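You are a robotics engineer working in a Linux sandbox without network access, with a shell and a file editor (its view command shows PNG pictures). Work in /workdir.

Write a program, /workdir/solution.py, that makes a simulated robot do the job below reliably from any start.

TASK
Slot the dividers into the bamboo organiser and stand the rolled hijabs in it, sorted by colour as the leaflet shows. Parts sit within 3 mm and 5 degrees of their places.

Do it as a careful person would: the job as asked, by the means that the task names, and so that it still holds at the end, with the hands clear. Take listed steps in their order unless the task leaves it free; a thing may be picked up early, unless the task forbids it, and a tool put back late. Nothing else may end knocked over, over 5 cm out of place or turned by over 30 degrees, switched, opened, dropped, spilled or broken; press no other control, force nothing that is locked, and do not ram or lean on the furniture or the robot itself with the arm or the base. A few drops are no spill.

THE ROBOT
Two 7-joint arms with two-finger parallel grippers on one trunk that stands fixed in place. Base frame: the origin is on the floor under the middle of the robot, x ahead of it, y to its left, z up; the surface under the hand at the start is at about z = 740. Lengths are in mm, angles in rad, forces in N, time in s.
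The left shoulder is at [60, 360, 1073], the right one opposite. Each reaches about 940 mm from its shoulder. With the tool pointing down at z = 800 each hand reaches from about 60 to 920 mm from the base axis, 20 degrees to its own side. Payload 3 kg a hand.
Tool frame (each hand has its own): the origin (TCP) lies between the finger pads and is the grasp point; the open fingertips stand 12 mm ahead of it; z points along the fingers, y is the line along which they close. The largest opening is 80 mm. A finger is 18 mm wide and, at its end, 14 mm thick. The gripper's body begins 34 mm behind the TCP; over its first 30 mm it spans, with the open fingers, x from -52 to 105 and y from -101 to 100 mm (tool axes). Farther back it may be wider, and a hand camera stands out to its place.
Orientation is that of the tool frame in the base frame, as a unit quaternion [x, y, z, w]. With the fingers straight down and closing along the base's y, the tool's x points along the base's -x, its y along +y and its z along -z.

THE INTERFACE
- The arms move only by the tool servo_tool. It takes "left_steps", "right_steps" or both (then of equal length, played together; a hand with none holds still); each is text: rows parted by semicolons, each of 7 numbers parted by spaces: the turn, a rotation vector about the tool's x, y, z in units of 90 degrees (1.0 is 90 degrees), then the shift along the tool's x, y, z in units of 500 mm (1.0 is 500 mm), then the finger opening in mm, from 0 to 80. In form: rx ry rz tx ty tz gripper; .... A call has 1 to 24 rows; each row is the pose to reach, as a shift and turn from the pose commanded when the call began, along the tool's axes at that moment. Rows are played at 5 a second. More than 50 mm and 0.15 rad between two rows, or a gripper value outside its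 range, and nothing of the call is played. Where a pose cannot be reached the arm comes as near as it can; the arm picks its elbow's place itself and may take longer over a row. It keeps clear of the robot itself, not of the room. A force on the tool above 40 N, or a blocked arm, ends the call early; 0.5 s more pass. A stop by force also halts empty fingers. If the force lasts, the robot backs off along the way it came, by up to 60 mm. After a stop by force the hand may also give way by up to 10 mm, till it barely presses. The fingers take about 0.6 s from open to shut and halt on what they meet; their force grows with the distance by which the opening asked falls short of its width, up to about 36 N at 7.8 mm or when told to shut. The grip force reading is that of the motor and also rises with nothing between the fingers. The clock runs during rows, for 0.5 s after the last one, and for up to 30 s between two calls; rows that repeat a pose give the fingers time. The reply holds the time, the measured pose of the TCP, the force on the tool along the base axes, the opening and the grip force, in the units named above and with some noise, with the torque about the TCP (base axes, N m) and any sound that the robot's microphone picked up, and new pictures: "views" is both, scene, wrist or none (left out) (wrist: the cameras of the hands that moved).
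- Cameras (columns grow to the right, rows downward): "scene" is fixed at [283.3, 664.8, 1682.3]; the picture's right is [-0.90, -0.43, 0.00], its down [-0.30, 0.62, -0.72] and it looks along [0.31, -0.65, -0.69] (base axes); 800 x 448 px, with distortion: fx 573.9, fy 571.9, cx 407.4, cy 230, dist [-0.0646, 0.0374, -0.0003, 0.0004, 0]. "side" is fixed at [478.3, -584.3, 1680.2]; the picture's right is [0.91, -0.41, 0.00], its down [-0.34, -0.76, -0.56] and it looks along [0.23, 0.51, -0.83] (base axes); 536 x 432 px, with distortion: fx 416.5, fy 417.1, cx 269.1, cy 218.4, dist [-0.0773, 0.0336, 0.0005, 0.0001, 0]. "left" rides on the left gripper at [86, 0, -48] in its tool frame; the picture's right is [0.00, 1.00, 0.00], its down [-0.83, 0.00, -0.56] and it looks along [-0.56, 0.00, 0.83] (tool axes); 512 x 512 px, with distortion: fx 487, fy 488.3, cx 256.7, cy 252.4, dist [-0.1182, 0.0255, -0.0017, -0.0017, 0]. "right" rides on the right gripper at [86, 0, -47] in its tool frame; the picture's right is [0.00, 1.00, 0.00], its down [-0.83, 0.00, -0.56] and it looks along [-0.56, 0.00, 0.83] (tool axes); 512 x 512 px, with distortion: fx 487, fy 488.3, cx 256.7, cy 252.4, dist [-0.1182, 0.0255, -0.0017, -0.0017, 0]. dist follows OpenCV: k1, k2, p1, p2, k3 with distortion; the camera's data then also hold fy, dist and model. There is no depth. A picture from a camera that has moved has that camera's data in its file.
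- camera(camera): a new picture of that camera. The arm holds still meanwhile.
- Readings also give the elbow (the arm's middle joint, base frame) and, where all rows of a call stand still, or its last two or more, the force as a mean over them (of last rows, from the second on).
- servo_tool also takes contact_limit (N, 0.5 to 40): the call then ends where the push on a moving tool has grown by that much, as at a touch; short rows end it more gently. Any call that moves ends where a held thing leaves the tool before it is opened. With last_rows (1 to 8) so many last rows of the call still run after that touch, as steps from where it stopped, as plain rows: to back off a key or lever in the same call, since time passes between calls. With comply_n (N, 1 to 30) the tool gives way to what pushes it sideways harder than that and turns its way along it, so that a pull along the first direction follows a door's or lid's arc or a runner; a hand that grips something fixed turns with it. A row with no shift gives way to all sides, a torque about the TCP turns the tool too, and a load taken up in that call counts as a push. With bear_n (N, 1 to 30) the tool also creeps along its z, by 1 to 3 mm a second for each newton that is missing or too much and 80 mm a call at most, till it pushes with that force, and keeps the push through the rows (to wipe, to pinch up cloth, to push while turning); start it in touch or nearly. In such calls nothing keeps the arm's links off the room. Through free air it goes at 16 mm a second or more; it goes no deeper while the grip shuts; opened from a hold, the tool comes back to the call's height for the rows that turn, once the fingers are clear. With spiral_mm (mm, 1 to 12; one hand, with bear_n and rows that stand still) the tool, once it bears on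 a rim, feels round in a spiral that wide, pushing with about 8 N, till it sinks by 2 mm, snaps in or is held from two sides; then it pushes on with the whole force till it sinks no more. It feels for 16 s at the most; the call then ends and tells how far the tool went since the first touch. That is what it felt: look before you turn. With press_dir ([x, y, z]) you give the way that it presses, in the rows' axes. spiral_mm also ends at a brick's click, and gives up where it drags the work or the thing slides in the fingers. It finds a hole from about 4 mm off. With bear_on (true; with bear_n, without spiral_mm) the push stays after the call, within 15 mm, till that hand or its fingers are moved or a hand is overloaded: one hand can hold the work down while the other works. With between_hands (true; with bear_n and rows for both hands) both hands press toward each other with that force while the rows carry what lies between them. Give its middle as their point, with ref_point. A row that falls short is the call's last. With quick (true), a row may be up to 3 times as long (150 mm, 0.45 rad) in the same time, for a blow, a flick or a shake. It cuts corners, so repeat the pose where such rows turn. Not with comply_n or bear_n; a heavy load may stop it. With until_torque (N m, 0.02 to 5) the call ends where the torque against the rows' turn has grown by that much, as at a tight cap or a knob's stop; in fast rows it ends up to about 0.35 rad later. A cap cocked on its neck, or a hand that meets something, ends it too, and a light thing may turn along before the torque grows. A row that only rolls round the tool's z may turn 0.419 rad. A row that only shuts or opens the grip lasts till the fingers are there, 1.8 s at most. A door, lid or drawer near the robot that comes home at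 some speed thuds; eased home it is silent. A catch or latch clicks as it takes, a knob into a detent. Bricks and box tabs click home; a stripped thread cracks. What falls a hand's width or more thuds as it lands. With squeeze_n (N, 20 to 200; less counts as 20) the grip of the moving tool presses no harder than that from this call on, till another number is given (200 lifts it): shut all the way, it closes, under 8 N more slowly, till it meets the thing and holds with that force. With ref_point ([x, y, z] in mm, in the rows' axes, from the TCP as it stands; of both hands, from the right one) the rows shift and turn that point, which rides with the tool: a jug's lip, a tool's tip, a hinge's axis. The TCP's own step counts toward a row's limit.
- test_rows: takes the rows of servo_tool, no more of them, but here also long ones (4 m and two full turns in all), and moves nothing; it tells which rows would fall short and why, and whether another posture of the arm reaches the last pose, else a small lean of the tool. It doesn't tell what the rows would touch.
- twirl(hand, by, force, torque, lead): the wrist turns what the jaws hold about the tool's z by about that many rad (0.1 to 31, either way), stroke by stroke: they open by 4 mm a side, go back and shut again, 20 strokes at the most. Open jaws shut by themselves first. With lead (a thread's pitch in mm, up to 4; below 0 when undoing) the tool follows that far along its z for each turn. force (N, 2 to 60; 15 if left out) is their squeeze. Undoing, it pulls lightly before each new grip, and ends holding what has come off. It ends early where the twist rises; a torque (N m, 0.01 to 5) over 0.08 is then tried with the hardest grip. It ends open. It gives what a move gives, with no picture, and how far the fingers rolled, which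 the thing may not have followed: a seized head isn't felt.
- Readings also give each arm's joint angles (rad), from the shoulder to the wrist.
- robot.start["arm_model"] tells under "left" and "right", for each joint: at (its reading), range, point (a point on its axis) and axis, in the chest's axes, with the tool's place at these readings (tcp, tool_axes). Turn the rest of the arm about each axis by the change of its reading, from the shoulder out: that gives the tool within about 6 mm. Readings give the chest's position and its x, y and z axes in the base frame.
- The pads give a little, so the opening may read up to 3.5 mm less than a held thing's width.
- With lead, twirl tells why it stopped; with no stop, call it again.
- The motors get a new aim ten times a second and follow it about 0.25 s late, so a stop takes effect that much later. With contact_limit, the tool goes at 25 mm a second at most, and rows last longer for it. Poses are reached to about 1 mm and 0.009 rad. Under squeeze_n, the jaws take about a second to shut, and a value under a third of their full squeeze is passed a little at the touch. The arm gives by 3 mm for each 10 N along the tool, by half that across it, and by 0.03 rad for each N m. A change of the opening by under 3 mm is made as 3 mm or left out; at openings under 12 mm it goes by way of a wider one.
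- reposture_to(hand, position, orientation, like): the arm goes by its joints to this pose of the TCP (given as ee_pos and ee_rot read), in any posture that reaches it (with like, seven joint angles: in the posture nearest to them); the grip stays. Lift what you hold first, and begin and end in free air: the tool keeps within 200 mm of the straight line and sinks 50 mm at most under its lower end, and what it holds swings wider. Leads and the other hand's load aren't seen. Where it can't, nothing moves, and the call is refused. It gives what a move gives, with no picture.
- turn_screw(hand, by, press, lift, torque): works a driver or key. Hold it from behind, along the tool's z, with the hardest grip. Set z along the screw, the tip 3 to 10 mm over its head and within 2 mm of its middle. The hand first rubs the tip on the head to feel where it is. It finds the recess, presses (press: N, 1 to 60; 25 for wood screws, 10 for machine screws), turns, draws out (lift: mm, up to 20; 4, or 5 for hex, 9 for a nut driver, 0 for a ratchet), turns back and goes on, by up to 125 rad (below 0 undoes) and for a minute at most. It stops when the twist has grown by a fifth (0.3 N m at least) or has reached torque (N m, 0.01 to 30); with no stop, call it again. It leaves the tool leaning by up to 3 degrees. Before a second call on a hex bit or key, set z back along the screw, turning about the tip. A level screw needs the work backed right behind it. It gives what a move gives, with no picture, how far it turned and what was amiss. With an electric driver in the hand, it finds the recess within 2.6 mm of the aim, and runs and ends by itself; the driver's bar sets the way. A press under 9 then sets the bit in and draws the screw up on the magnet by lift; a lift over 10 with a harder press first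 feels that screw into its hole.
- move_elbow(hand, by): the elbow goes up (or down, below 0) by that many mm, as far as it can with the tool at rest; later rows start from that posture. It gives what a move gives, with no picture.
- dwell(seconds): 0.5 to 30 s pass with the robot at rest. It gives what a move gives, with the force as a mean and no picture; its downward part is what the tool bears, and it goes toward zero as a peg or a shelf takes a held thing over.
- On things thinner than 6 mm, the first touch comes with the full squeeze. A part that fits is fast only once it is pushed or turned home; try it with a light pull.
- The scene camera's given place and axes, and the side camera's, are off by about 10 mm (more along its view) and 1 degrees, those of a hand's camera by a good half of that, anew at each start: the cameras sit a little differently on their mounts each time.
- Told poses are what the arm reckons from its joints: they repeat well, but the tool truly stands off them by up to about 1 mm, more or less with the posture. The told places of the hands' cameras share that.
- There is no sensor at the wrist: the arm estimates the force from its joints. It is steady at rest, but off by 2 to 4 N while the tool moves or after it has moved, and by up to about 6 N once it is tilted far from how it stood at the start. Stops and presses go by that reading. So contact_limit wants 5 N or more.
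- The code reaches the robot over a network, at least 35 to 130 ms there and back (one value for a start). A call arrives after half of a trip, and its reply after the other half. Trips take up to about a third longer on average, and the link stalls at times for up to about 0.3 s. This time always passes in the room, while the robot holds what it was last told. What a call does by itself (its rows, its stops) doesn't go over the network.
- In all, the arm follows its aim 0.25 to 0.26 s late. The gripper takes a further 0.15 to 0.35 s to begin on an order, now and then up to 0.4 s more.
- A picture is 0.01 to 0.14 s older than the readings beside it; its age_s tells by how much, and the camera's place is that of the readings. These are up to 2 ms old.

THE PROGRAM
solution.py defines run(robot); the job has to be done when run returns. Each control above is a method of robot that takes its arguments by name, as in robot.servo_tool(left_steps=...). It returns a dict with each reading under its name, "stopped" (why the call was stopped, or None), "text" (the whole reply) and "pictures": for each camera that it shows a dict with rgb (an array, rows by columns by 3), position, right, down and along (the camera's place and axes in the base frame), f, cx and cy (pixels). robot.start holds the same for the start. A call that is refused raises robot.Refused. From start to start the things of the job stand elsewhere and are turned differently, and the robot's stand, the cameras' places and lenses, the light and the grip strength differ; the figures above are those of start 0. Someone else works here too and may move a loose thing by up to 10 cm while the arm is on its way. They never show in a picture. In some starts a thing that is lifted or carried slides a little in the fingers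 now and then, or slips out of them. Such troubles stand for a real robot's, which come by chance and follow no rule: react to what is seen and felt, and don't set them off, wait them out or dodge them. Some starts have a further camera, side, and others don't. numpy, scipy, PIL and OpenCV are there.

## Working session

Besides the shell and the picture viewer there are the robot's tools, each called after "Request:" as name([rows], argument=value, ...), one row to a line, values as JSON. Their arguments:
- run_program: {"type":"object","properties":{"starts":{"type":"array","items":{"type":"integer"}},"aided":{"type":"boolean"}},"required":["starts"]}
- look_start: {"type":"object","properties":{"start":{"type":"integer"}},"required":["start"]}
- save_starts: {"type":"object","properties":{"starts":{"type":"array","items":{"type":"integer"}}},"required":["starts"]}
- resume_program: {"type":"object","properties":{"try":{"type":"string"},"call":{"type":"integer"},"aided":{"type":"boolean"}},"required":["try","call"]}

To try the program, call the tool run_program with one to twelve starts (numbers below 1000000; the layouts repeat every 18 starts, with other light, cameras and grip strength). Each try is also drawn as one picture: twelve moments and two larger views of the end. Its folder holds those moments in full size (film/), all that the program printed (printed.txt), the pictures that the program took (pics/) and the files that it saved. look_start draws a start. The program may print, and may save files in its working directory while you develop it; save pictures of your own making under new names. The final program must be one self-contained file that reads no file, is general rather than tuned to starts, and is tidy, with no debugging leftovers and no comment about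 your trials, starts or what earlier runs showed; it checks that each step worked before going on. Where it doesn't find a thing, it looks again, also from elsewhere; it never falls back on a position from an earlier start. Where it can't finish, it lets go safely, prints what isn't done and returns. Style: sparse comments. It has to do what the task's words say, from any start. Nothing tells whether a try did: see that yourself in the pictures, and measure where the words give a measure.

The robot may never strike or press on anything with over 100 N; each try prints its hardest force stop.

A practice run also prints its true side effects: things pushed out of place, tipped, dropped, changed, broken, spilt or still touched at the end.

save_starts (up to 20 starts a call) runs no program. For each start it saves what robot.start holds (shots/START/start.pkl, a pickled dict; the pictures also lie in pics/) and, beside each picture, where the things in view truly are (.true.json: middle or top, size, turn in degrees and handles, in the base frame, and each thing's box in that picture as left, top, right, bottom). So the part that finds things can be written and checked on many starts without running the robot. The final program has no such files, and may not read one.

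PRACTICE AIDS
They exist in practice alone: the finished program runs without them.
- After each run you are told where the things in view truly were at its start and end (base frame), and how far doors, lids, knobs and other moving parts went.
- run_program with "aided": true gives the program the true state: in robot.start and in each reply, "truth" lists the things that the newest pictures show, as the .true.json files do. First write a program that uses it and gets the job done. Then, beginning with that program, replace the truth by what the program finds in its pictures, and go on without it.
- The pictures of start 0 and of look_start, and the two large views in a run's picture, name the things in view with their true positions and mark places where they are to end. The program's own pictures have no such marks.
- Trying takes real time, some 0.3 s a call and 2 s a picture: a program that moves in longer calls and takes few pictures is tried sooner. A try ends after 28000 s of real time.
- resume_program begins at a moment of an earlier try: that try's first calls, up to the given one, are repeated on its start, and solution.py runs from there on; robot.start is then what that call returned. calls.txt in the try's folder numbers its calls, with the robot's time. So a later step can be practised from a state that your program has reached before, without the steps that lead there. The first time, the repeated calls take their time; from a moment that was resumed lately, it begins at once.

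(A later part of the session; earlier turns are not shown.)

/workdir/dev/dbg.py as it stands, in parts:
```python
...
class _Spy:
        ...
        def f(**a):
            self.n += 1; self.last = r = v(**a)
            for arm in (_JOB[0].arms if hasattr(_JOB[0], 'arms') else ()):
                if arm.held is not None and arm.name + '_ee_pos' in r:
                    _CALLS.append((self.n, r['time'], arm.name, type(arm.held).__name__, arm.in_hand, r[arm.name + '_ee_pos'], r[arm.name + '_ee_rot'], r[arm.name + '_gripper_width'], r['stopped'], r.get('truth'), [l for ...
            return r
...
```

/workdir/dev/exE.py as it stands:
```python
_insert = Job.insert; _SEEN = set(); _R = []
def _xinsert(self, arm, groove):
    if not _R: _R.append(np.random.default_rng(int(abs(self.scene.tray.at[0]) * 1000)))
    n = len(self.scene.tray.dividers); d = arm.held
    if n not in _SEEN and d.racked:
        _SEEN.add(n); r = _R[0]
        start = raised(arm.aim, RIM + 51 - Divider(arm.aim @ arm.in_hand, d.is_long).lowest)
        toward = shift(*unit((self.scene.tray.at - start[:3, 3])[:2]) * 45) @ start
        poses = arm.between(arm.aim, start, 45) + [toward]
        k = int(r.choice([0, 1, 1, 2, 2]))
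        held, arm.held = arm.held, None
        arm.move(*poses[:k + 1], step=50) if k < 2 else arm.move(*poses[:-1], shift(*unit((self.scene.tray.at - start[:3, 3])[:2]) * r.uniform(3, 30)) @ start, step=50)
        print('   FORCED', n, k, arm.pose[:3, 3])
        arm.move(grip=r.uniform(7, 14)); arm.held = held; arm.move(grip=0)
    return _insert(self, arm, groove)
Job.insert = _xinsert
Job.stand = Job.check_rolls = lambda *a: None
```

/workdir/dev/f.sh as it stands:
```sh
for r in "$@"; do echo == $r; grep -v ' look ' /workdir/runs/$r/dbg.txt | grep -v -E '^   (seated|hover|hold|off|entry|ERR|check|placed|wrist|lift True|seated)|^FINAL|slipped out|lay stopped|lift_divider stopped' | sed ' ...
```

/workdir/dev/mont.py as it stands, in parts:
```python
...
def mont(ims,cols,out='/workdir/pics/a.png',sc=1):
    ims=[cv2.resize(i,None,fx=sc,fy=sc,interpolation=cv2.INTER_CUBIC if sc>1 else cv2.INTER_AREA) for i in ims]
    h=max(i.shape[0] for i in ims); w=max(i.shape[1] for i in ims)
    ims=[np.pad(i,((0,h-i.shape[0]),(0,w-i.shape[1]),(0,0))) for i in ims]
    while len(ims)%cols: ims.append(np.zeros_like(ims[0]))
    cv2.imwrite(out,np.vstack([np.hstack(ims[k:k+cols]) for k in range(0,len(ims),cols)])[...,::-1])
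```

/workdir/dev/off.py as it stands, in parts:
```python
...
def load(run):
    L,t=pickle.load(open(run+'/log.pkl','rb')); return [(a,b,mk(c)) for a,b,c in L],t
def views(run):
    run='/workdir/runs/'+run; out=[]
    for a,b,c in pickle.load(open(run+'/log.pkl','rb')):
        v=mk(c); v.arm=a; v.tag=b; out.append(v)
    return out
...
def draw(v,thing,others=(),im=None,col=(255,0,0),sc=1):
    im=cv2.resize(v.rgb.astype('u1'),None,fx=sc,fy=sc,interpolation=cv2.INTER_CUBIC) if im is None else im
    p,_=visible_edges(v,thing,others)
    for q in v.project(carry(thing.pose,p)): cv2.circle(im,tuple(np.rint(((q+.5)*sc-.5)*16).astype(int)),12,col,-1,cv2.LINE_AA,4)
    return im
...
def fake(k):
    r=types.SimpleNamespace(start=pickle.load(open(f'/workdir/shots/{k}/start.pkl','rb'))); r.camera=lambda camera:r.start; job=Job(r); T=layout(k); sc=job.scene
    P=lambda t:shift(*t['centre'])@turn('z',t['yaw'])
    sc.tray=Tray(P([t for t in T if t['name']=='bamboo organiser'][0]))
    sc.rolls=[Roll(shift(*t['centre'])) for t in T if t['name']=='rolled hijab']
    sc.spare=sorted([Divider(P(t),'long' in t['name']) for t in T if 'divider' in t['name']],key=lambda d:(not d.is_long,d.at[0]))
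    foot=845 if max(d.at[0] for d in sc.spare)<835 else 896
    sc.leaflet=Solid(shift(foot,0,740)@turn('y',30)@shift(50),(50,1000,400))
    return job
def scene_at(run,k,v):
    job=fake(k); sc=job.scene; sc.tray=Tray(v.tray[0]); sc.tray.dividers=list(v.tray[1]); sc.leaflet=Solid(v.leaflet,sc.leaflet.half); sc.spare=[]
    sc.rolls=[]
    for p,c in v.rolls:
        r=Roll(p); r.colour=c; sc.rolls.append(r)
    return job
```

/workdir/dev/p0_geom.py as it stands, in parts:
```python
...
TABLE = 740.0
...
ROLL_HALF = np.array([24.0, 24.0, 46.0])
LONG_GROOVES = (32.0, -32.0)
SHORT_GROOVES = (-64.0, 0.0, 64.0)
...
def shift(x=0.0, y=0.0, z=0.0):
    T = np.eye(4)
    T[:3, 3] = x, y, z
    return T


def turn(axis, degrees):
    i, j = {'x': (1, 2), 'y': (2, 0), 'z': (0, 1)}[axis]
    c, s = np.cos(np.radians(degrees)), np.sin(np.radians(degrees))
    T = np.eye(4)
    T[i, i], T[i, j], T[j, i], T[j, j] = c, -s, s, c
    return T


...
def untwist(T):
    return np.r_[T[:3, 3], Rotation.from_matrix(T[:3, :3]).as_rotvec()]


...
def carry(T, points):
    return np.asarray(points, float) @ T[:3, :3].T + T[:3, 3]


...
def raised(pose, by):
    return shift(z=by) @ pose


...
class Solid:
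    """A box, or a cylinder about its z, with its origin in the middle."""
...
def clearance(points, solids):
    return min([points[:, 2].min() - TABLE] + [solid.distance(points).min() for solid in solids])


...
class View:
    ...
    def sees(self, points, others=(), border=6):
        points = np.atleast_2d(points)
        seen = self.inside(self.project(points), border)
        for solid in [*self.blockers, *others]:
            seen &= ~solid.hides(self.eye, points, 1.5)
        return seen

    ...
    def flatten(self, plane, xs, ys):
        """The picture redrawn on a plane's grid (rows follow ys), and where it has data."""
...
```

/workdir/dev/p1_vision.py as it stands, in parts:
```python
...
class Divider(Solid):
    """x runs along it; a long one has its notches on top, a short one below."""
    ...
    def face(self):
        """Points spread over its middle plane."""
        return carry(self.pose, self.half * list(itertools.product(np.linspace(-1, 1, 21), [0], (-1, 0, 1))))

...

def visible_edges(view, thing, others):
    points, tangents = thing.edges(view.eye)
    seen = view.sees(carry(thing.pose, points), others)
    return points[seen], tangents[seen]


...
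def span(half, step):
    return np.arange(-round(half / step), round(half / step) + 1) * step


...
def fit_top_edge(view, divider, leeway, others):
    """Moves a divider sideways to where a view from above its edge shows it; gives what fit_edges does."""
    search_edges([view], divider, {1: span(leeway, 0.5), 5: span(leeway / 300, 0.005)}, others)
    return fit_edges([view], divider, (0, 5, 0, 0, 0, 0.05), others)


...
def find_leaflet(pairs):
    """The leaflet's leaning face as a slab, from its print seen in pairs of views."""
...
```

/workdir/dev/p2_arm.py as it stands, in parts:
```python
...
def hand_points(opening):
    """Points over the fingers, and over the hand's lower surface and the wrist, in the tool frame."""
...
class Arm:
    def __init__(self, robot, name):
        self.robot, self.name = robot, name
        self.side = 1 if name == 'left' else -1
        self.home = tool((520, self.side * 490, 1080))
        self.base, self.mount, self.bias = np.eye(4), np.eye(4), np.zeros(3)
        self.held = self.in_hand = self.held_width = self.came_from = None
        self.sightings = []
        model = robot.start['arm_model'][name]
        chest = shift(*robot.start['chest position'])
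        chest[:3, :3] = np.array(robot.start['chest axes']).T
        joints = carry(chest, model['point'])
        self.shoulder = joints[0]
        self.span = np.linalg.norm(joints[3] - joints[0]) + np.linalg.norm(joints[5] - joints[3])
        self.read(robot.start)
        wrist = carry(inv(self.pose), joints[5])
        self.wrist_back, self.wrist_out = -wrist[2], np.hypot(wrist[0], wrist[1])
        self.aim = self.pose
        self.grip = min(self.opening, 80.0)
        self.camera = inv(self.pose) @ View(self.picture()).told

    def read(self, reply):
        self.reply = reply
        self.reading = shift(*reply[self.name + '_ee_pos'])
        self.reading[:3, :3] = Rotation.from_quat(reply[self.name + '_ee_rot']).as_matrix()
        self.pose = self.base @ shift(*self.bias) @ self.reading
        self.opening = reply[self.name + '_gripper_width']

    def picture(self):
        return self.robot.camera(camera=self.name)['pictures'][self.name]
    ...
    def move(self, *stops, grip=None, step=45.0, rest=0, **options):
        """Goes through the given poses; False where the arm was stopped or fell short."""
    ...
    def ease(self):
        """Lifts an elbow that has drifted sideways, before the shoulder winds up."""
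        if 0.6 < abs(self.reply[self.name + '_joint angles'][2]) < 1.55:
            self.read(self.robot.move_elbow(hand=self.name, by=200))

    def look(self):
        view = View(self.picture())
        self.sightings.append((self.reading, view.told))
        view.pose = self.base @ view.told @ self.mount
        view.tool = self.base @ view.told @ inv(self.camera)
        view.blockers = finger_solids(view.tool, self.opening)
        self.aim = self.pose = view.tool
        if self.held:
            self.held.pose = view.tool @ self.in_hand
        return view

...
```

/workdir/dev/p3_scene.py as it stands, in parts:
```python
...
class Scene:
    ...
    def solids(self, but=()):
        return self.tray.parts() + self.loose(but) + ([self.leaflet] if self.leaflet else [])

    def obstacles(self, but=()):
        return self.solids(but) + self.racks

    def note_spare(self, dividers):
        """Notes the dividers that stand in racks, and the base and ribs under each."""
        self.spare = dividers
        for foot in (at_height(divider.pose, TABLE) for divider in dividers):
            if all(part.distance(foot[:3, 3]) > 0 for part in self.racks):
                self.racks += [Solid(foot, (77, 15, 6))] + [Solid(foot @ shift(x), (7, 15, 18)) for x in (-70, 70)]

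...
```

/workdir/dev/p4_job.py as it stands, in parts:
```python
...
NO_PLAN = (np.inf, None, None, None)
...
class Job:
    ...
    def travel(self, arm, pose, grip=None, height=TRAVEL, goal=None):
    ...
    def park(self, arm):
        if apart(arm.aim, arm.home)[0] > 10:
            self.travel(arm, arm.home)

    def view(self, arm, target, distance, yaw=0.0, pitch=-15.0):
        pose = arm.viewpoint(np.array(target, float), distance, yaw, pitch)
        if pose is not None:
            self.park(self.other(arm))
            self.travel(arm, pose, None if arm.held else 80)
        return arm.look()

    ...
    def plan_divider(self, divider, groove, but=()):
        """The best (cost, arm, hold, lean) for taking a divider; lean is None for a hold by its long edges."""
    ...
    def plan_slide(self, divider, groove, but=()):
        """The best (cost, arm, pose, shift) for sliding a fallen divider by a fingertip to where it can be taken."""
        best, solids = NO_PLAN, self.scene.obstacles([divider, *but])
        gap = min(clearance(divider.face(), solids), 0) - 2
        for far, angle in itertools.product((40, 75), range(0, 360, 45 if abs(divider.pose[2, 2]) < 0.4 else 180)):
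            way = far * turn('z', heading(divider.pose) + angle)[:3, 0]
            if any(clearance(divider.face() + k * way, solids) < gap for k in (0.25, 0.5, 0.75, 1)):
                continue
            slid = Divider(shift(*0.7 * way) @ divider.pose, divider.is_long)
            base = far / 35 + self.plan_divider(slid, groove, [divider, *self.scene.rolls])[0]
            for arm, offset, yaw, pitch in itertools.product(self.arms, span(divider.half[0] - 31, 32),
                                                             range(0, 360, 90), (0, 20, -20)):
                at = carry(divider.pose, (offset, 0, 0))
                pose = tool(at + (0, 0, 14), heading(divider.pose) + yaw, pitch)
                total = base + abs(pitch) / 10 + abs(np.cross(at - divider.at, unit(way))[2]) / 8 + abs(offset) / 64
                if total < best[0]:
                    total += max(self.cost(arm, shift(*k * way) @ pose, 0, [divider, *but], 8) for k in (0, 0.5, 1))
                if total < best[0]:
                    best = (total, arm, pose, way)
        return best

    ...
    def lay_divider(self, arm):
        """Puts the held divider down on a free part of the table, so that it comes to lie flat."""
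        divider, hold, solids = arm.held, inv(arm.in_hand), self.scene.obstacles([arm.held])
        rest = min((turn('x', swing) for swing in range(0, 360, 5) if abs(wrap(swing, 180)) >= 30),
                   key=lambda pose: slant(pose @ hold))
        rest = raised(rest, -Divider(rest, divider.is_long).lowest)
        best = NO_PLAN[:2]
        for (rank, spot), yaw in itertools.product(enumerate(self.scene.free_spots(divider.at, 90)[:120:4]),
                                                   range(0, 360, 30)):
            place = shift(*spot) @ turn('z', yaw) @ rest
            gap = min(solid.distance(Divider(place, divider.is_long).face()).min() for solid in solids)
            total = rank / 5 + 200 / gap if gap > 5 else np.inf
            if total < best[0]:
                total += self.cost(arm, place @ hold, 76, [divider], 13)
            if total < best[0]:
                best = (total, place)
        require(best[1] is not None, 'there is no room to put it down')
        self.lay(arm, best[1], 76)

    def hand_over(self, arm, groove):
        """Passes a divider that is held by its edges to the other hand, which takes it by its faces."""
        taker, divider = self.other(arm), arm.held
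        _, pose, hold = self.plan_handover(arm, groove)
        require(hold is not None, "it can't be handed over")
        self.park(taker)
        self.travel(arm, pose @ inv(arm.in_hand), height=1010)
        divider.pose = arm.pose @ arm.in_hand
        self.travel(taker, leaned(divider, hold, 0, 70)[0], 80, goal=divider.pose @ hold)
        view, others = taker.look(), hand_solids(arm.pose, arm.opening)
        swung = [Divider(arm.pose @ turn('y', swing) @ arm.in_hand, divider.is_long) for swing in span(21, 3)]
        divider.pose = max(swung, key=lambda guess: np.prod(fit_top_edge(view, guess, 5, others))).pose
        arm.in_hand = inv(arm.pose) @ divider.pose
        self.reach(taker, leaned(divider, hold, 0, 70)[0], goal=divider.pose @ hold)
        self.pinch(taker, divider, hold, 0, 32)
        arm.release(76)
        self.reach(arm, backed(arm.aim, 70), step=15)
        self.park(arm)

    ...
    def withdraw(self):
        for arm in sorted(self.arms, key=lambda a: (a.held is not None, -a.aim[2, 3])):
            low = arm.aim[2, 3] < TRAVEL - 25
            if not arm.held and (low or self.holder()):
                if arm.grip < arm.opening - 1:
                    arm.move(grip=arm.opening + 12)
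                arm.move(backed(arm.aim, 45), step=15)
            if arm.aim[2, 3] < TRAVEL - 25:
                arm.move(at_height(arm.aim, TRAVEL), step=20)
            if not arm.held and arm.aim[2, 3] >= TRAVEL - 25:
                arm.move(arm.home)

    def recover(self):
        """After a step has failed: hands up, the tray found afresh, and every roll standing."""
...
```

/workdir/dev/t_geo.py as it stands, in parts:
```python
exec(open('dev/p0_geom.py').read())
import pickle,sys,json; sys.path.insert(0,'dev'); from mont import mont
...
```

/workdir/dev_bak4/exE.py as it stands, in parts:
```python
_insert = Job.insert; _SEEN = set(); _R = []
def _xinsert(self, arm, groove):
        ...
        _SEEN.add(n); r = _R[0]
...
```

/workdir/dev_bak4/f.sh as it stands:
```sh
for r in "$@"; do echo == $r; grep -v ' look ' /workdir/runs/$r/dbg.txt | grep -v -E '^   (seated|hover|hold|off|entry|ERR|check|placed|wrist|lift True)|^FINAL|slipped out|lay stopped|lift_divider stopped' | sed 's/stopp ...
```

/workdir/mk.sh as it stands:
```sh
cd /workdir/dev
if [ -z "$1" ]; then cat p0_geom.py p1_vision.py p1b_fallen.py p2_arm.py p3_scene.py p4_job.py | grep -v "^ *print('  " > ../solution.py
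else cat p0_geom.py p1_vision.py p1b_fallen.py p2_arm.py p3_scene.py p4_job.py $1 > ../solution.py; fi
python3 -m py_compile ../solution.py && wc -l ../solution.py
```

```bash
cd /workdir; for s in 1 3 5 10 12; do echo == $s; sh dev/f.sh 035_start$s | awk '/FORCED/{buf=""} {buf=buf $0 "\n"} END{printf "%s",buf}' | grep -v -E "^   touch|Not done" | cut -c1-135 | head -17; done
```

```text
== 1
   FORCED 1 0 [797.5  71.3 866. ]
   found [830.7  86.6 763.4] 82
   slide left 21.9 [830.7  86.6 777.4] [-52.4  53.7   0. ]
  !! call 139 left slide stopped: touch [829.   85.9 776.6] [0.1, 0.9, 0.4] 0.0  [0.283, 1.143, 0.099, 1.127, -0.361, 0.565, -2.56
   slid [-47.   49.9  -1.8] [6.9, -5.8, 9.7]
  NOTE slot (True,) it had to be slid clear first 
   found [784.7 132.4 760. ] 89
   lift False [784.7 132.4 760. ] 89 left 13.1 None [0.  1.  0.1] -16.0
   edges 56.5 [0.5 0.1 0.5]
  NOTE slot (True,) it has been moved 
      7   NOTE slot (True,) there is no room to put it down 
== 3
   FORCED 1 1 [850.6 292.9 911.7]
   found [880.2 214.6 756.5] 112
  NOTE slot (True,) it wasn't found 
   found [880.2 214.5 756.5] 112
  NOTE slot (True,) it wasn't found 
   found [880.2 214.6 756.8] 112
  NOTE slot (True,) it wasn't found 
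   found [880.2 214.6 756.6] 112
  NOTE slot (True,) it wasn't found 
   found [880.3 214.5 756.4] 112
  NOTE slot (True,) it wasn't found 
   found [880.4 214.5 756.7] 112
  NOTE slot (True,) it wasn't found 
   found [880.2 214.5 756.6] 112
  NOTE slot (True,) it wasn't found 
   found [880.  214.7 756.8] 112
  NOTE slot (True,) it wasn't found 
== 5
   FORCED 4 2 [ 826.4 -100.   911.9]
   found [ 818.6 -101.9  760.2] 90
   lift False [ 818.6 -101.9  760.2] 90 right 14.2 None [-0.3 -1.  -0. ] 48.0
   edges 57.2 [0.2 0.3 0.1]
  !! call 409 right travel stopped: None [ 451.  -132.3 1063.2] [-0.2, 2.7, 0.5] 76.2 ['right hand out of reach, approached as far
  !! call 410 right reach stopped: None [ 422.  -151.1 1062.4] [-1.1, 2.1, 2.1] 76.2 ['right hand out of reach, approached as far 
  NOTE slot (False,) the right hand was held up 
  !! call 411 right withdraw stopped: None [ 412.9 -160.9 1078.3] [-0.5, 2.3, 1.1] 76.2 ['right hand out of reach, approached as f
  !! call 412 right withdraw stopped: None [ 415.  -165.3 1077.8] [-0.8, 2.7, 1.3] 76.2 ['right hand out of reach, approached as f
  !! call 415 right travel stopped: None [ 416.6 -164.3 1077. ] [-1.7, 2.5, 1.6] 80.1 ['right hand out of reach, approached as far
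  !! call 416 right reach stopped: None [ 387.2 -182.9 1075.3] [-0.7, 2.6, 1.5] 80.1 ['right hand out of reach, approached as far 
  NOTE slot (False,) the right hand was held up 
  !! call 417 right withdraw stopped: None [ 378.1 -193.5 1092.5] [-0.7, 2.3, 1.8] 80.1 ['right hand out of reach, approached as f
  !! call 418 right withdraw stopped: None [ 380.7 -197.1 1091.2] [-0.7, 2.1, 0.9] 80.1 ['right hand out of reach, approached as f
  !! call 419 right travel stopped: None [ 383.3 -196.4 1089.9] [-0.5, 2.3, 1.1] 80.1 ['right hand out of reach, approached as far
  !! call 420 right reach stopped: None [ 363.  -208.8 1089. ] [-1.0, 2.6, 0.6] 80.1 ['right hand out of reach, approached as far 
  NOTE slot (False,) the right hand was held up 
== 10
   FORCED 3 0 [823.5 -97.2 866.7]
   found [791.4 -94.5 760. ] 89
   slide right 21.0 [791.1 -62.5 774.2] [  0.4 -40.    0. ]
  !! call 266 right slide stopped: touch [791.4 -62.6 772.9] [1.3, 0.8, -1.0] 0.0  [0.305, 1.241, 0.166, 0.855, -0.176, 1.058, 0.4
   slid [  0.  -39.3  -5.5] [-1.4, 1.9, 2.3]
  NOTE slot (False,) it had to be slid clear first 
   found [ 793.4 -130.9  757.7] 89
   lift False [ 793.4 -130.9  757.7] 89 right 14.8 None [-0.5 -0.9 -0. ] 80.0
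   edges 57.4 [-0.3 -0.3 -0.1]
  NOTE slot (False,) the grip missed it 
      7   NOTE slot (False,) there is no room to put it down 
== 12
   FORCED 1 1 [779.3 158.3 911.4]
      9   NOTE slot (True,) it wasn't found 
```

```bash
cd /workdir; grep -E "!! call 409|!! call 420" runs/035_start5/dbg.txt | cut -c1-420; grep -E "hover|pinch|hand_over" runs/035_start5/dbg.txt | tail -3|cut -c1-100;  for s in 1 10; do grep -E "hover" runs/035_start$s/dbg.txt | tail -1; done; cat > /tmp/h.py <<'E'
exec(open('/workdir/dev/off.py').read())
ims=[]
for k in (1,10):
    V=views('035_start%d'%k); P=[v for v in V if v.tag in('pinch','hand_over')][-2:]
    C=pickle.load(open('/workdir/runs/035_start%d/calls.pkl'%k,'rb'))
    for v in P:
        c=[c for c in C if c[0]<=v.call][-1]
        T=shift(*c[5]); T[:3,:3]=Rotation.from_quat(c[6]).as_matrix(); print(k,v.tag,untwist(c[4]))
        ims.append(draw(v,Divider(T@c[4],k==1)))
mont(ims,4,sc=.75)
E
python3 /tmp/h.py
```

```text
  !! call 409 right travel stopped: None [ 451.  -132.3 1063.2] [-0.2, 2.7, 0.5] 76.2 ['right hand out of reach, approached as far as the arm can: row 5 (row 5: joint 3, 5 at its end (1 is at the shoulder); short by 4.0 mm and 0.035 rad)', "right joints allow a turn about the tool's z of: [1.222, -4.363]"] [-2.4, 0.19, 2.826, 2.288, -2.873, -0.391, 0.857]
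  !! call 420 right reach stopped: None [ 363.  -208.8 1089. ] [-1.0, 2.6, 0.6] 80.1 ['right hand out of reach, approached as far as the arm can: row 1 (row 1: joint 3, 5 at its end (1 is at the shoulder); short by 12.0 mm and 0.017 rad)', "right joints allow a turn about the tool's z of: [1.222, -4.363]"] [-2.564, 0.565, 2.85, 2.56, -2.876, -0.511, 0.789]
  #119 look left call 400 hand_over [ 1.1  0.  -0.8  2.2  1.   0.9 -3.4]
  #120 look left call 402 pinch [ 1.1  0.  -0.8  2.2  1.   0.9 -3.4]
   hover left 0.89 56 -62.0 0
   hover right 0.34 64 106.0 0
   hover left 0.48 69 -62.0 0
1 hand_over [-16.12   0.     4.34   0.     2.08   2.35]
1 pinch [-15.69   0.49   3.66  -0.23  -1.99  -2.25]
10 hand_over [-67.56   0.    43.47  -1.53   0.41   0.41]
10 pinch [-75.61   0.    26.97  -1.56   0.25   0.25]
```

View /workdir/pics/a.png

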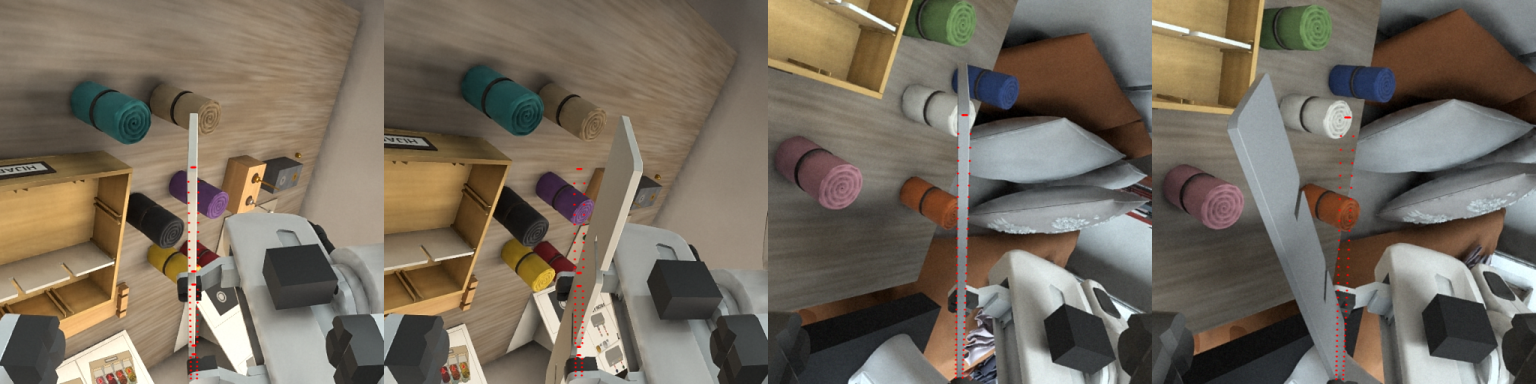

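```bash
cd /workdir; python3 - <<'E'
p='dev/p4_job.py'; s=open(p).read()
def rep(a,b):
    global s
    assert s.count(a)==1,(a,s.count(a)); s=s.replace(a,b)
rep("""        divider.pose = max(swung, key=lambda guess: np.prod(fit_top_edge(view, guess, 5, others))).pose
""","""        shares, visible = np.transpose([fit_top_edge(view, guess, 5, others) for guess in swung])
        divider.pose = swung[np.argmax(shares * visible ** 0.25)].pose
""")
rep("""        rest = raised(rest, -Divider(rest, divider.is_long).lowest)
""","""        tips = carry(rest @ hold, hand_points(76)[0])
        rest = raised(rest, -min(Divider(rest, divider.is_long).lowest, tips[:, 2].min()))
""")
rep("""            self.travel(arm, arm.home)
""","""            self.travel(arm, arm.home)
            arm.unwind()
""")
rep("""                arm.move(arm.home)
""","""                arm.move(arm.home)
                arm.unwind()
""")
open(p,'w').write(s)
p='dev/p2_arm.py'; s=open(p).read()
rep("""        self.grip = min(self.opening, 80.0)
""","""        self.grip = min(self.opening, 80.0)
        self.first_posture = self.joints
""")
rep("""        self.opening = reply[self.name + '_gripper_width']
""","""        self.opening = reply[self.name + '_gripper_width']
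        self.joints = list(reply[self.name + '_joint angles'])
""")
rep("abs(self.reply[self.name + '_joint angles'][2]) < 1.55","abs(self.joints[2]) < 1.55")
rep("""    def look(self):""","""    def unwind(self):
        \"\"\"Brings an empty arm whose shoulder has wound up home by its joints.\"\"\"
        if abs(self.joints[2]) >= 1.55 and not self.held:
            self.read(self.robot.reposture_to(
                hand=self.name, position=self.home[:3, 3].tolist(), like=self.first_posture,
                orientation=Rotation.from_matrix(self.home[:3, :3]).as_quat().tolist()))
            self.aim = self.pose

    def look(self):""")
open(p,'w').write(s)
E
cat > /tmp/h.py <<'E'
exec(open('/workdir/dev/off.py').read())
ims=[]
for k in (3,12):
    V=views('035_start%d'%k)
    c={3:(880,215,756),12:(825,147,751)}[k]
    P=[v for v in V[-80:] if v.sees(np.array(c,float),border=150)[0]]
    ims+=[v.rgb.astype('u1') for v in P[-5:-1]]
mont(ims,4,sc=.75)
E
python3 /tmp/h.py
```

```text
(no output)
```

View /workdir/pics/a.png

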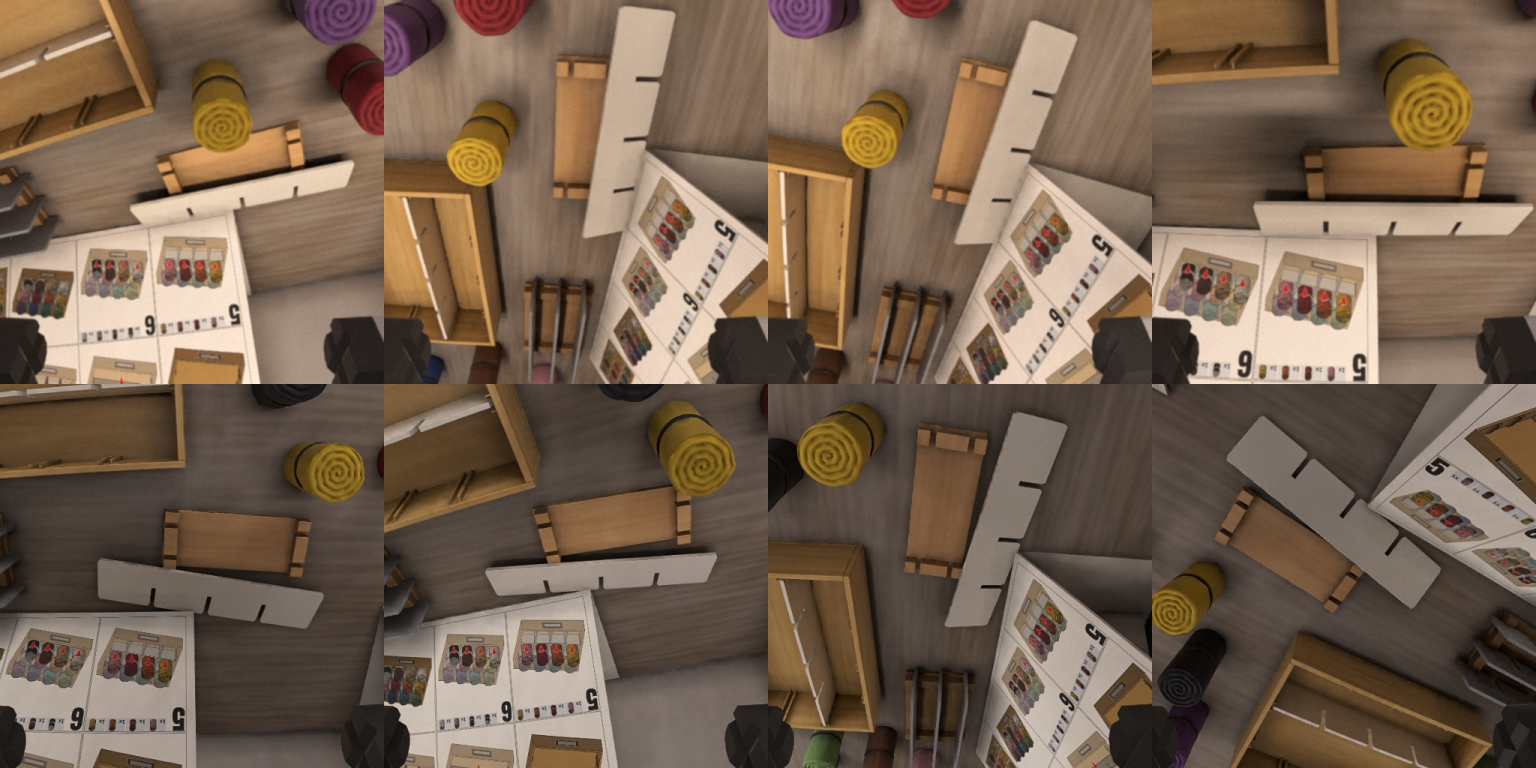

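```bash
cd /workdir; sed -n '/^def find_leaflet/,$p' dev/p1_vision.py; cat > /tmp/h.py <<'E'
exec(open('/workdir/dev/off.py').read())
ims=[]
for k in (3,12,0,15):
    V=views('035_start%d'%k); L=V[-1].leaflet
    pairs=[V[5:7],V[14:16]]
    P=L@shift(-50)
    xs=np.arange(-520,520,1.); ys=np.arange(-20,130,1.)
    plane=P@np.array([[0,0,-1,0],[1,0,0,0],[0,1,0,0],[0,0,0,1.]])
    acc=np.zeros((len(ys),len(xs),3)); n=np.zeros((len(ys),len(xs),1))
    for v in pairs[0]+pairs[1]:
        im,ok=v.flatten(plane,xs,ys); acc+=im*ok[...,None]; n+=ok[...,None]
    im=(acc/np.maximum(n,1)).astype('u1')[::-1].copy()
    y0=P[1,3]
    for y in range(-500,501,100): cv2.putText(im,str(y),(int(y-y0+520),145),0,.4,(255,0,0),1)
    ims.append(im); print(k,P[:3,3],V[-1].tray[0][:3,3])
mont(ims,1,sc=1)
E
python3 /tmp/h.py
```

```text
def find_leaflet(pairs):
    """The leaflet's leaning face as a slab, from its print seen in pairs of views."""
    sift, points = cv2.SIFT_create(1500), []
    for a, b in pairs:
        (keys_a, desc_a), (keys_b, desc_b) = (sift.detectAndCompute(v.rgb.mean(2).astype(np.uint8), None)
                                              for v in (a, b))
        if min(len(keys_a), len(keys_b)) < 2:
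            continue
        for m, n in cv2.BFMatcher().knnMatch(desc_a, desc_b, 2):
            if m.distance < 0.75 * n.distance:
                rays = np.c_[a.rays(keys_a[m.queryIdx].pt)[0], -b.rays(keys_b[m.trainIdx].pt)[0]]
                depth = np.linalg.lstsq(rays, b.eye - a.eye, rcond=None)[0]
                if np.linalg.norm(rays @ depth - b.eye + a.eye) < 2 and -rays[:, 0] @ rays[:, 1] < 0.99:
                    points.append(a.eye + depth[0] * rays[:, 0])
    points = np.array(points).reshape(-1, 3)
    points = points[(points[:, 2] > TABLE + 10) & (np.abs(points[:, 0] - 950) < 250)]
    if len(points) < 20:
        return None
    design = np.c_[np.ones(len(points)), points[:, 1], points[:, 2] - TABLE]
    best, random = np.zeros(len(points), bool), np.random.default_rng(0)
    for _ in range(400):
        three = random.choice(len(points), 3, replace=False)
        plane = np.linalg.lstsq(design[three], points[three, 0], rcond=None)[0]
        near = np.abs(design @ plane - points[:, 0]) < 2.5
        if abs(plane[1]) < 0.6 and 0.1 < plane[2] < 1.2 and near.sum() > best.sum():
            best = near
    if best.sum() < 20:
        return None
    foot, sideways, back = np.linalg.lstsq(design[best], points[best, 0], rcond=None)[0]
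    pose = (shift(foot, 0, TABLE) @ turn('z', -np.degrees(np.arctan(sideways)))
            @ turn('y', np.degrees(np.arctan(back / np.hypot(1, sideways)))) @ shift(50))
    return Solid(pose, (50, 1000, 400))
3 [893.68   0.   740.  ] [633.74  25.75 772.  ]
12 [844.11   0.   740.  ] [581.   -15.78 772.  ]
0 [894.81   0.   740.  ] [634.27 -79.95 772.  ]
15 [839.53   0.   740.  ] [570.79 -73.73 772.  ]
```

View /workdir/pics/a.png

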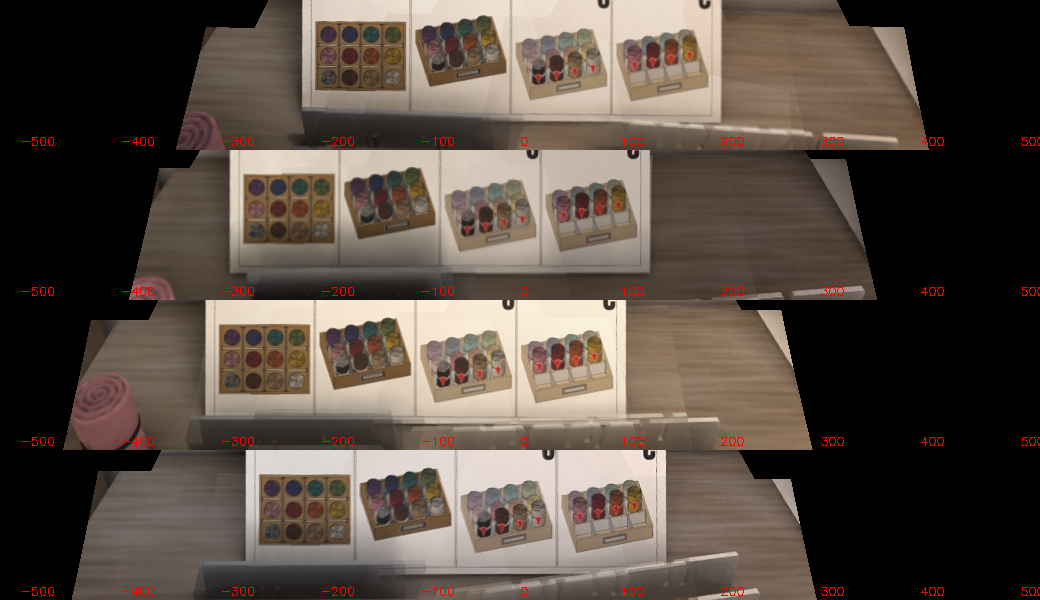

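```bash
cd /workdir; python3 - <<'E'
def rep(a,b):
    global s
    assert s.count(a)==1,(a,s.count(a)); s=s.replace(a,b)
p='dev/p1_vision.py'; s=open(p).read()
rep("""    return Solid(pose, (50, 1000, 400))
""","""    return Leaflet(pose @ shift(y=leaflet_middle(sum(pairs, []), pose @ shift(-50))))


def leaflet_middle(views, face):
    \"\"\"How far along its face's y the middle of the white sheet lies.\"\"\"
    ys = span(600, 2.0)
    flats = [view.flatten(face @ turn('z', 90) @ turn('x', 90), ys, np.arange(40.0, 110, 2)) for view in views]
    light = np.array([np.percentile(flat.min(2), 80, axis=0) for flat, _ in flats])
    valid = np.array([valid.all(0) for _, valid in flats])
    steps = (np.log((light[:, 6:] + 20) / (light[:, :-6] + 20)) * (valid[:, 6:] & valid[:, :-6])).sum(0)
    width = int(LEAFLET_HALF)
    return ys[3 + np.argmax(steps[:-width] - steps[width:])] + LEAFLET_HALF
""")
rep("""def visible_edges(""","""class Leaflet(Solid):
    \"\"\"The slab behind the leaflet's leaning face, which runs on to both sides.\"\"\"

    def __init__(self, pose):
        super().__init__(pose, (50, 1000, 400))

    def parts(self):
        \"\"\"The leaflet itself and, past the gap at each of its ends, the unknown.\"\"\"
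        flanks = [Solid(self.pose @ shift(y=s * (LEAFLET_HALF + 550)), (50, 400, 400)) for s in (-1, 1)]
        return [Solid(self.pose, (50, LEAFLET_HALF + 8, 400))] + flanks


def visible_edges(""")
open(p,'w').write(s)
p='dev/p0_geom.py'; s=open(p).read()
rep("LONG_GROOVES = ","LEAFLET_HALF = 210.0\nLONG_GROOVES = ")
open(p,'w').write(s)
p='dev/p3_scene.py'; s=open(p).read()
rep("([self.leaflet] if self.leaflet else [])","(self.leaflet.parts() if self.leaflet else [])")
open(p,'w').write(s)
p='dev/p4_job.py'; s=open(p).read()
rep("""        best, solids = NO_PLAN, self.scene.obstacles([divider, *but])
""","""        best, scene = NO_PLAN, self.scene
        rides = divider.face()[:, 2].max() > TABLE + RIB_HALF[2] - 1
        solids = scene.solids([divider, *but]) + ([] if rides else scene.racks)
""")
rep("45 if abs(divider.pose[2, 2]) < 0.4 else 180","45 if abs(divider.pose[2, 2]) < 0.5 else 180")
rep("""            base = far / 35 + self.plan_divider(slid, groove, [divider, *self.scene.rolls])[0]
""","""            if clearance(slid.face(), scene.racks) < -3:
                slid.pose = raised(slid.pose, max(0, TABLE + RIB_HALF[2] - slid.lowest))
            base = far / 35 + self.plan_divider(slid, groove, [divider, *scene.rolls])[0]
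""")
open(p,'w').write(s)
p='dev/p3_scene.py'; s=open(p).read()
rep("[Solid(foot, (77, 15, 6))] + [Solid(foot @ shift(x), (7, 15, 18)) for x in (-70, 70)]","[Solid(foot, RACK_HALF)] + [Solid(foot @ shift(x), RIB_HALF) for x in (-70, 70)]")
open(p,'w').write(s)
p='dev/p0_geom.py'; s=open(p).read()
rep("LEAFLET_HALF = ","RACK_HALF, RIB_HALF = (77.0, 15.0, 6.0), (7.0, 15.0, 18.0)\nLEAFLET_HALF = ")
open(p,'w').write(s)
p='dev/off.py'; s=open(p).read()
rep("sc.leaflet=Solid(shift(foot,0,740)@turn('y',30)@shift(50),(50,1000,400))","sc.leaflet=Leaflet(shift(foot,0,740)@turn('y',30)@shift(50))")
rep("sc.leaflet=Solid(v.leaflet,sc.leaflet.half)","sc.leaflet=Leaflet(v.leaflet)")
open(p,'w').write(s)
E
ls -d runs/*_start* | sed 's/_start.*//' | uniq -c | tr '\n' ' '; ls runs/01[0-9]_start1[0-9][0-9]/log.pkl runs/02*/log.pkl 2>/dev/null | wc -l
```

```text
      1 runs/002       1 runs/003       1 runs/004       1 runs/005       9 runs/006       1 runs/007       4 runs/008       8 runs/009       1 runs/010       6 runs/011       3 runs/012       1 runs/013       1 runs/014       1 runs/015       4 runs/016       3 runs/017       4 runs/018       3 runs/019       3 runs/020       3 runs/021       4 runs/022      12 runs/023      12 runs/024      12 runs/025      12 runs/026       1 runs/027       1 runs/028       1 runs/029       1 runs/030       1 runs/031       1 runs/032       6 runs/033       6 runs/034       8 runs/035 49
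```

```bash
cd /workdir; cat > /tmp/h.py <<'E'
exec(open('/workdir/dev/off.py').read())
from multiprocessing import Pool
import os
def one(f):
    run=f.split('/')[-2]; V=views(run)[:24]
    k=int(run.split('start')[1])
    L=[v for v in V if v.arm=='left']; R=[v for v in V if v.arm=='right']
    pairs=[L[5:7],R[5:7]]
    lf=find_leaflet(pairs)
    if lf is None: return (k%18,k,None)
    face=lf.pose@shift(-50)
    ys=np.arange(-480,480,2.)
    plane=face@turn('z',90)@turn('x',90)
    acc=np.zeros((35,len(ys),3)); n=np.zeros((35,len(ys),1))
    for v in V[:18]:
        im,ok=v.flatten(plane,ys,np.arange(20,90,2.)); acc+=im*ok[...,None]; n+=ok[...,None]
    im=(acc/np.maximum(n,1)).astype('u1')[::-1].copy()
    for y in (-360,-210,210,360): im[:,int((y+480)/2)]=(255,0,0)
    return (k%18,k,round(face[1,3]),im)
fs=sorted(glob.glob('/workdir/runs/02[345]_*/log.pkl'))+sorted(glob.glob('/workdir/runs/035_*/log.pkl'))
R=sorted(Pool(4).map(one,fs),key=lambda r:r[:2])
print([(r[0],r[2]) for r in R])
mont([r[3] for r in R if r[2] is not None],3,sc=1)
E
python3 /tmp/h.py
```

```text
[(0, 2), (0, -106), (0, 84), (1, 86), (1, 88), (1, 88), (2, 36), (2, 38), (3, 98), (3, 100), (3, 98), (4, 92), (4, -18), (5, 34), (5, 36), (5, 36), (6, 84), (6, -20), (7, -14), (7, -124), (8, 188), (8, 110), (8, 188), (9, 14), (9, 116), (10, -40), (10, -38), (10, -38), (11, 36), (11, 38), (12, -80), (12, -82), (12, -82), (13, 70), (13, 70), (14, -14), (14, -14), (15, 44), (15, 44), (15, 44), (16, 130), (16, 130), (17, -18), (17, 86)]
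```

View /workdir/pics/a.png

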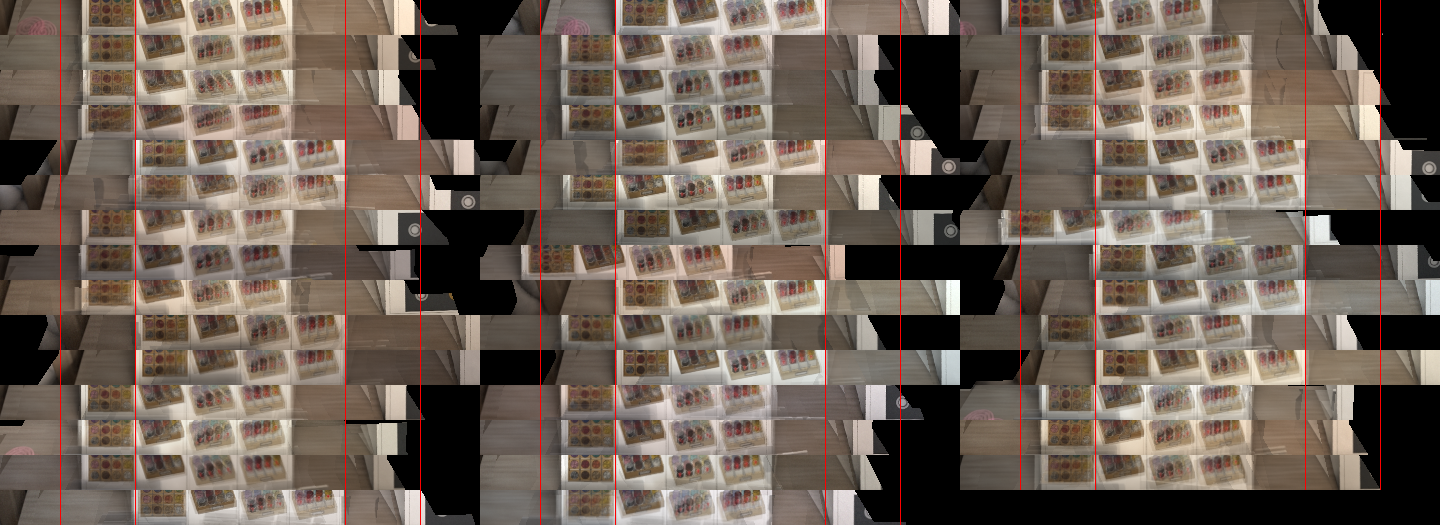

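```bash
cd /workdir; python3 - <<'E'
p='dev/p1_vision.py'; s=open(p).read()
a=s.index("def leaflet_middle(")
s=s[:a]+'''def leaflet_middle(views, face):
    """How far along its face's y the middle of the white sheet lies."""
    ys = span(600, 2.0)
    flats = [view.flatten(face @ turn('z', 90) @ turn('x', 90), ys, np.arange(16.0, 110, 2)) for view in views]
    light = np.array([np.percentile(flat.min(2) * valid, 92, axis=0) for flat, valid in flats])
    white = np.max(light / (np.percentile(light, 95, axis=1, keepdims=True) + 1), 0)
    return ys[np.argmax(ndimage.uniform_filter1d(np.minimum(white, 0.85), int(LEAFLET_HALF)))]
'''
open(p,'w').write(s)
E
python3 /tmp/h.py
```

```text
[(0, -104), (0, -104), (0, -102), (1, -20), (1, -18), (1, -20), (2, -68), (2, -70), (3, -8), (3, -6), (3, -8), (4, -16), (4, -16), (5, 34), (5, 36), (5, 36), (6, -20), (6, -20), (7, -120), (7, -120), (8, 2), (8, 4), (8, 0), (9, 10), (9, 10), (10, -34), (10, -34), (10, -36), (11, -70), (11, -70), (12, -80), (12, -78), (12, -80), (13, -38), (13, -38), (14, -120), (14, -120), (15, -64), (15, -64), (15, -62), (16, 22), (16, 24), (17, -20), (17, -20)]
```

View /workdir/pics/a.png

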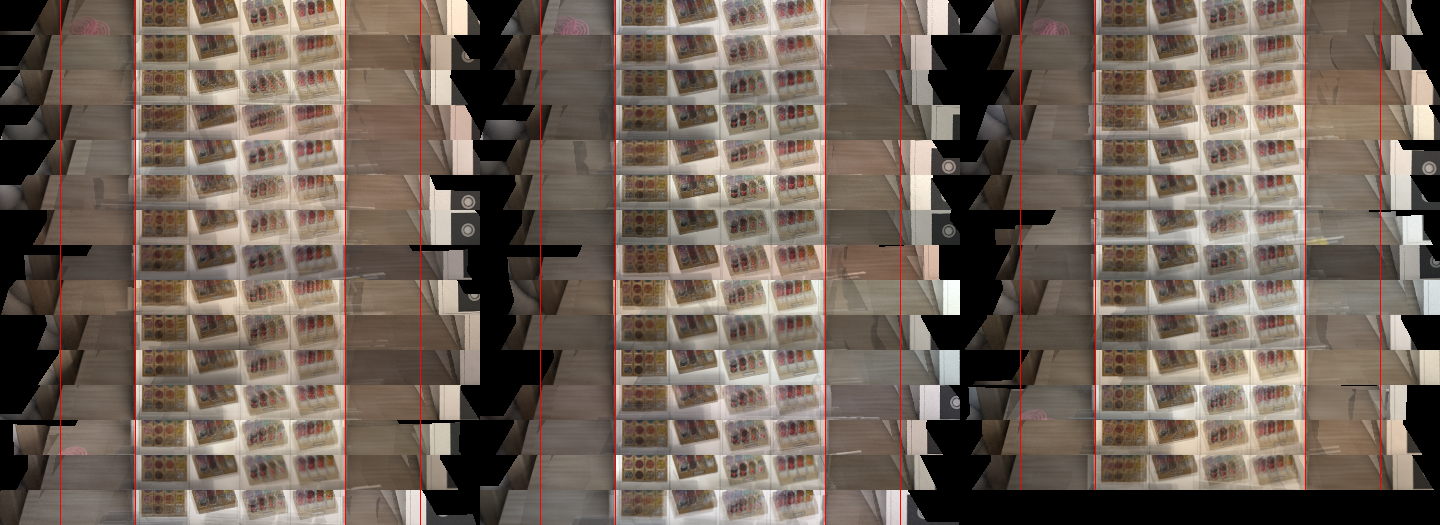

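```bash
cd /workdir; sh mk.sh "dbg.py exE.py"
```

```text
2218 ../solution.py
```

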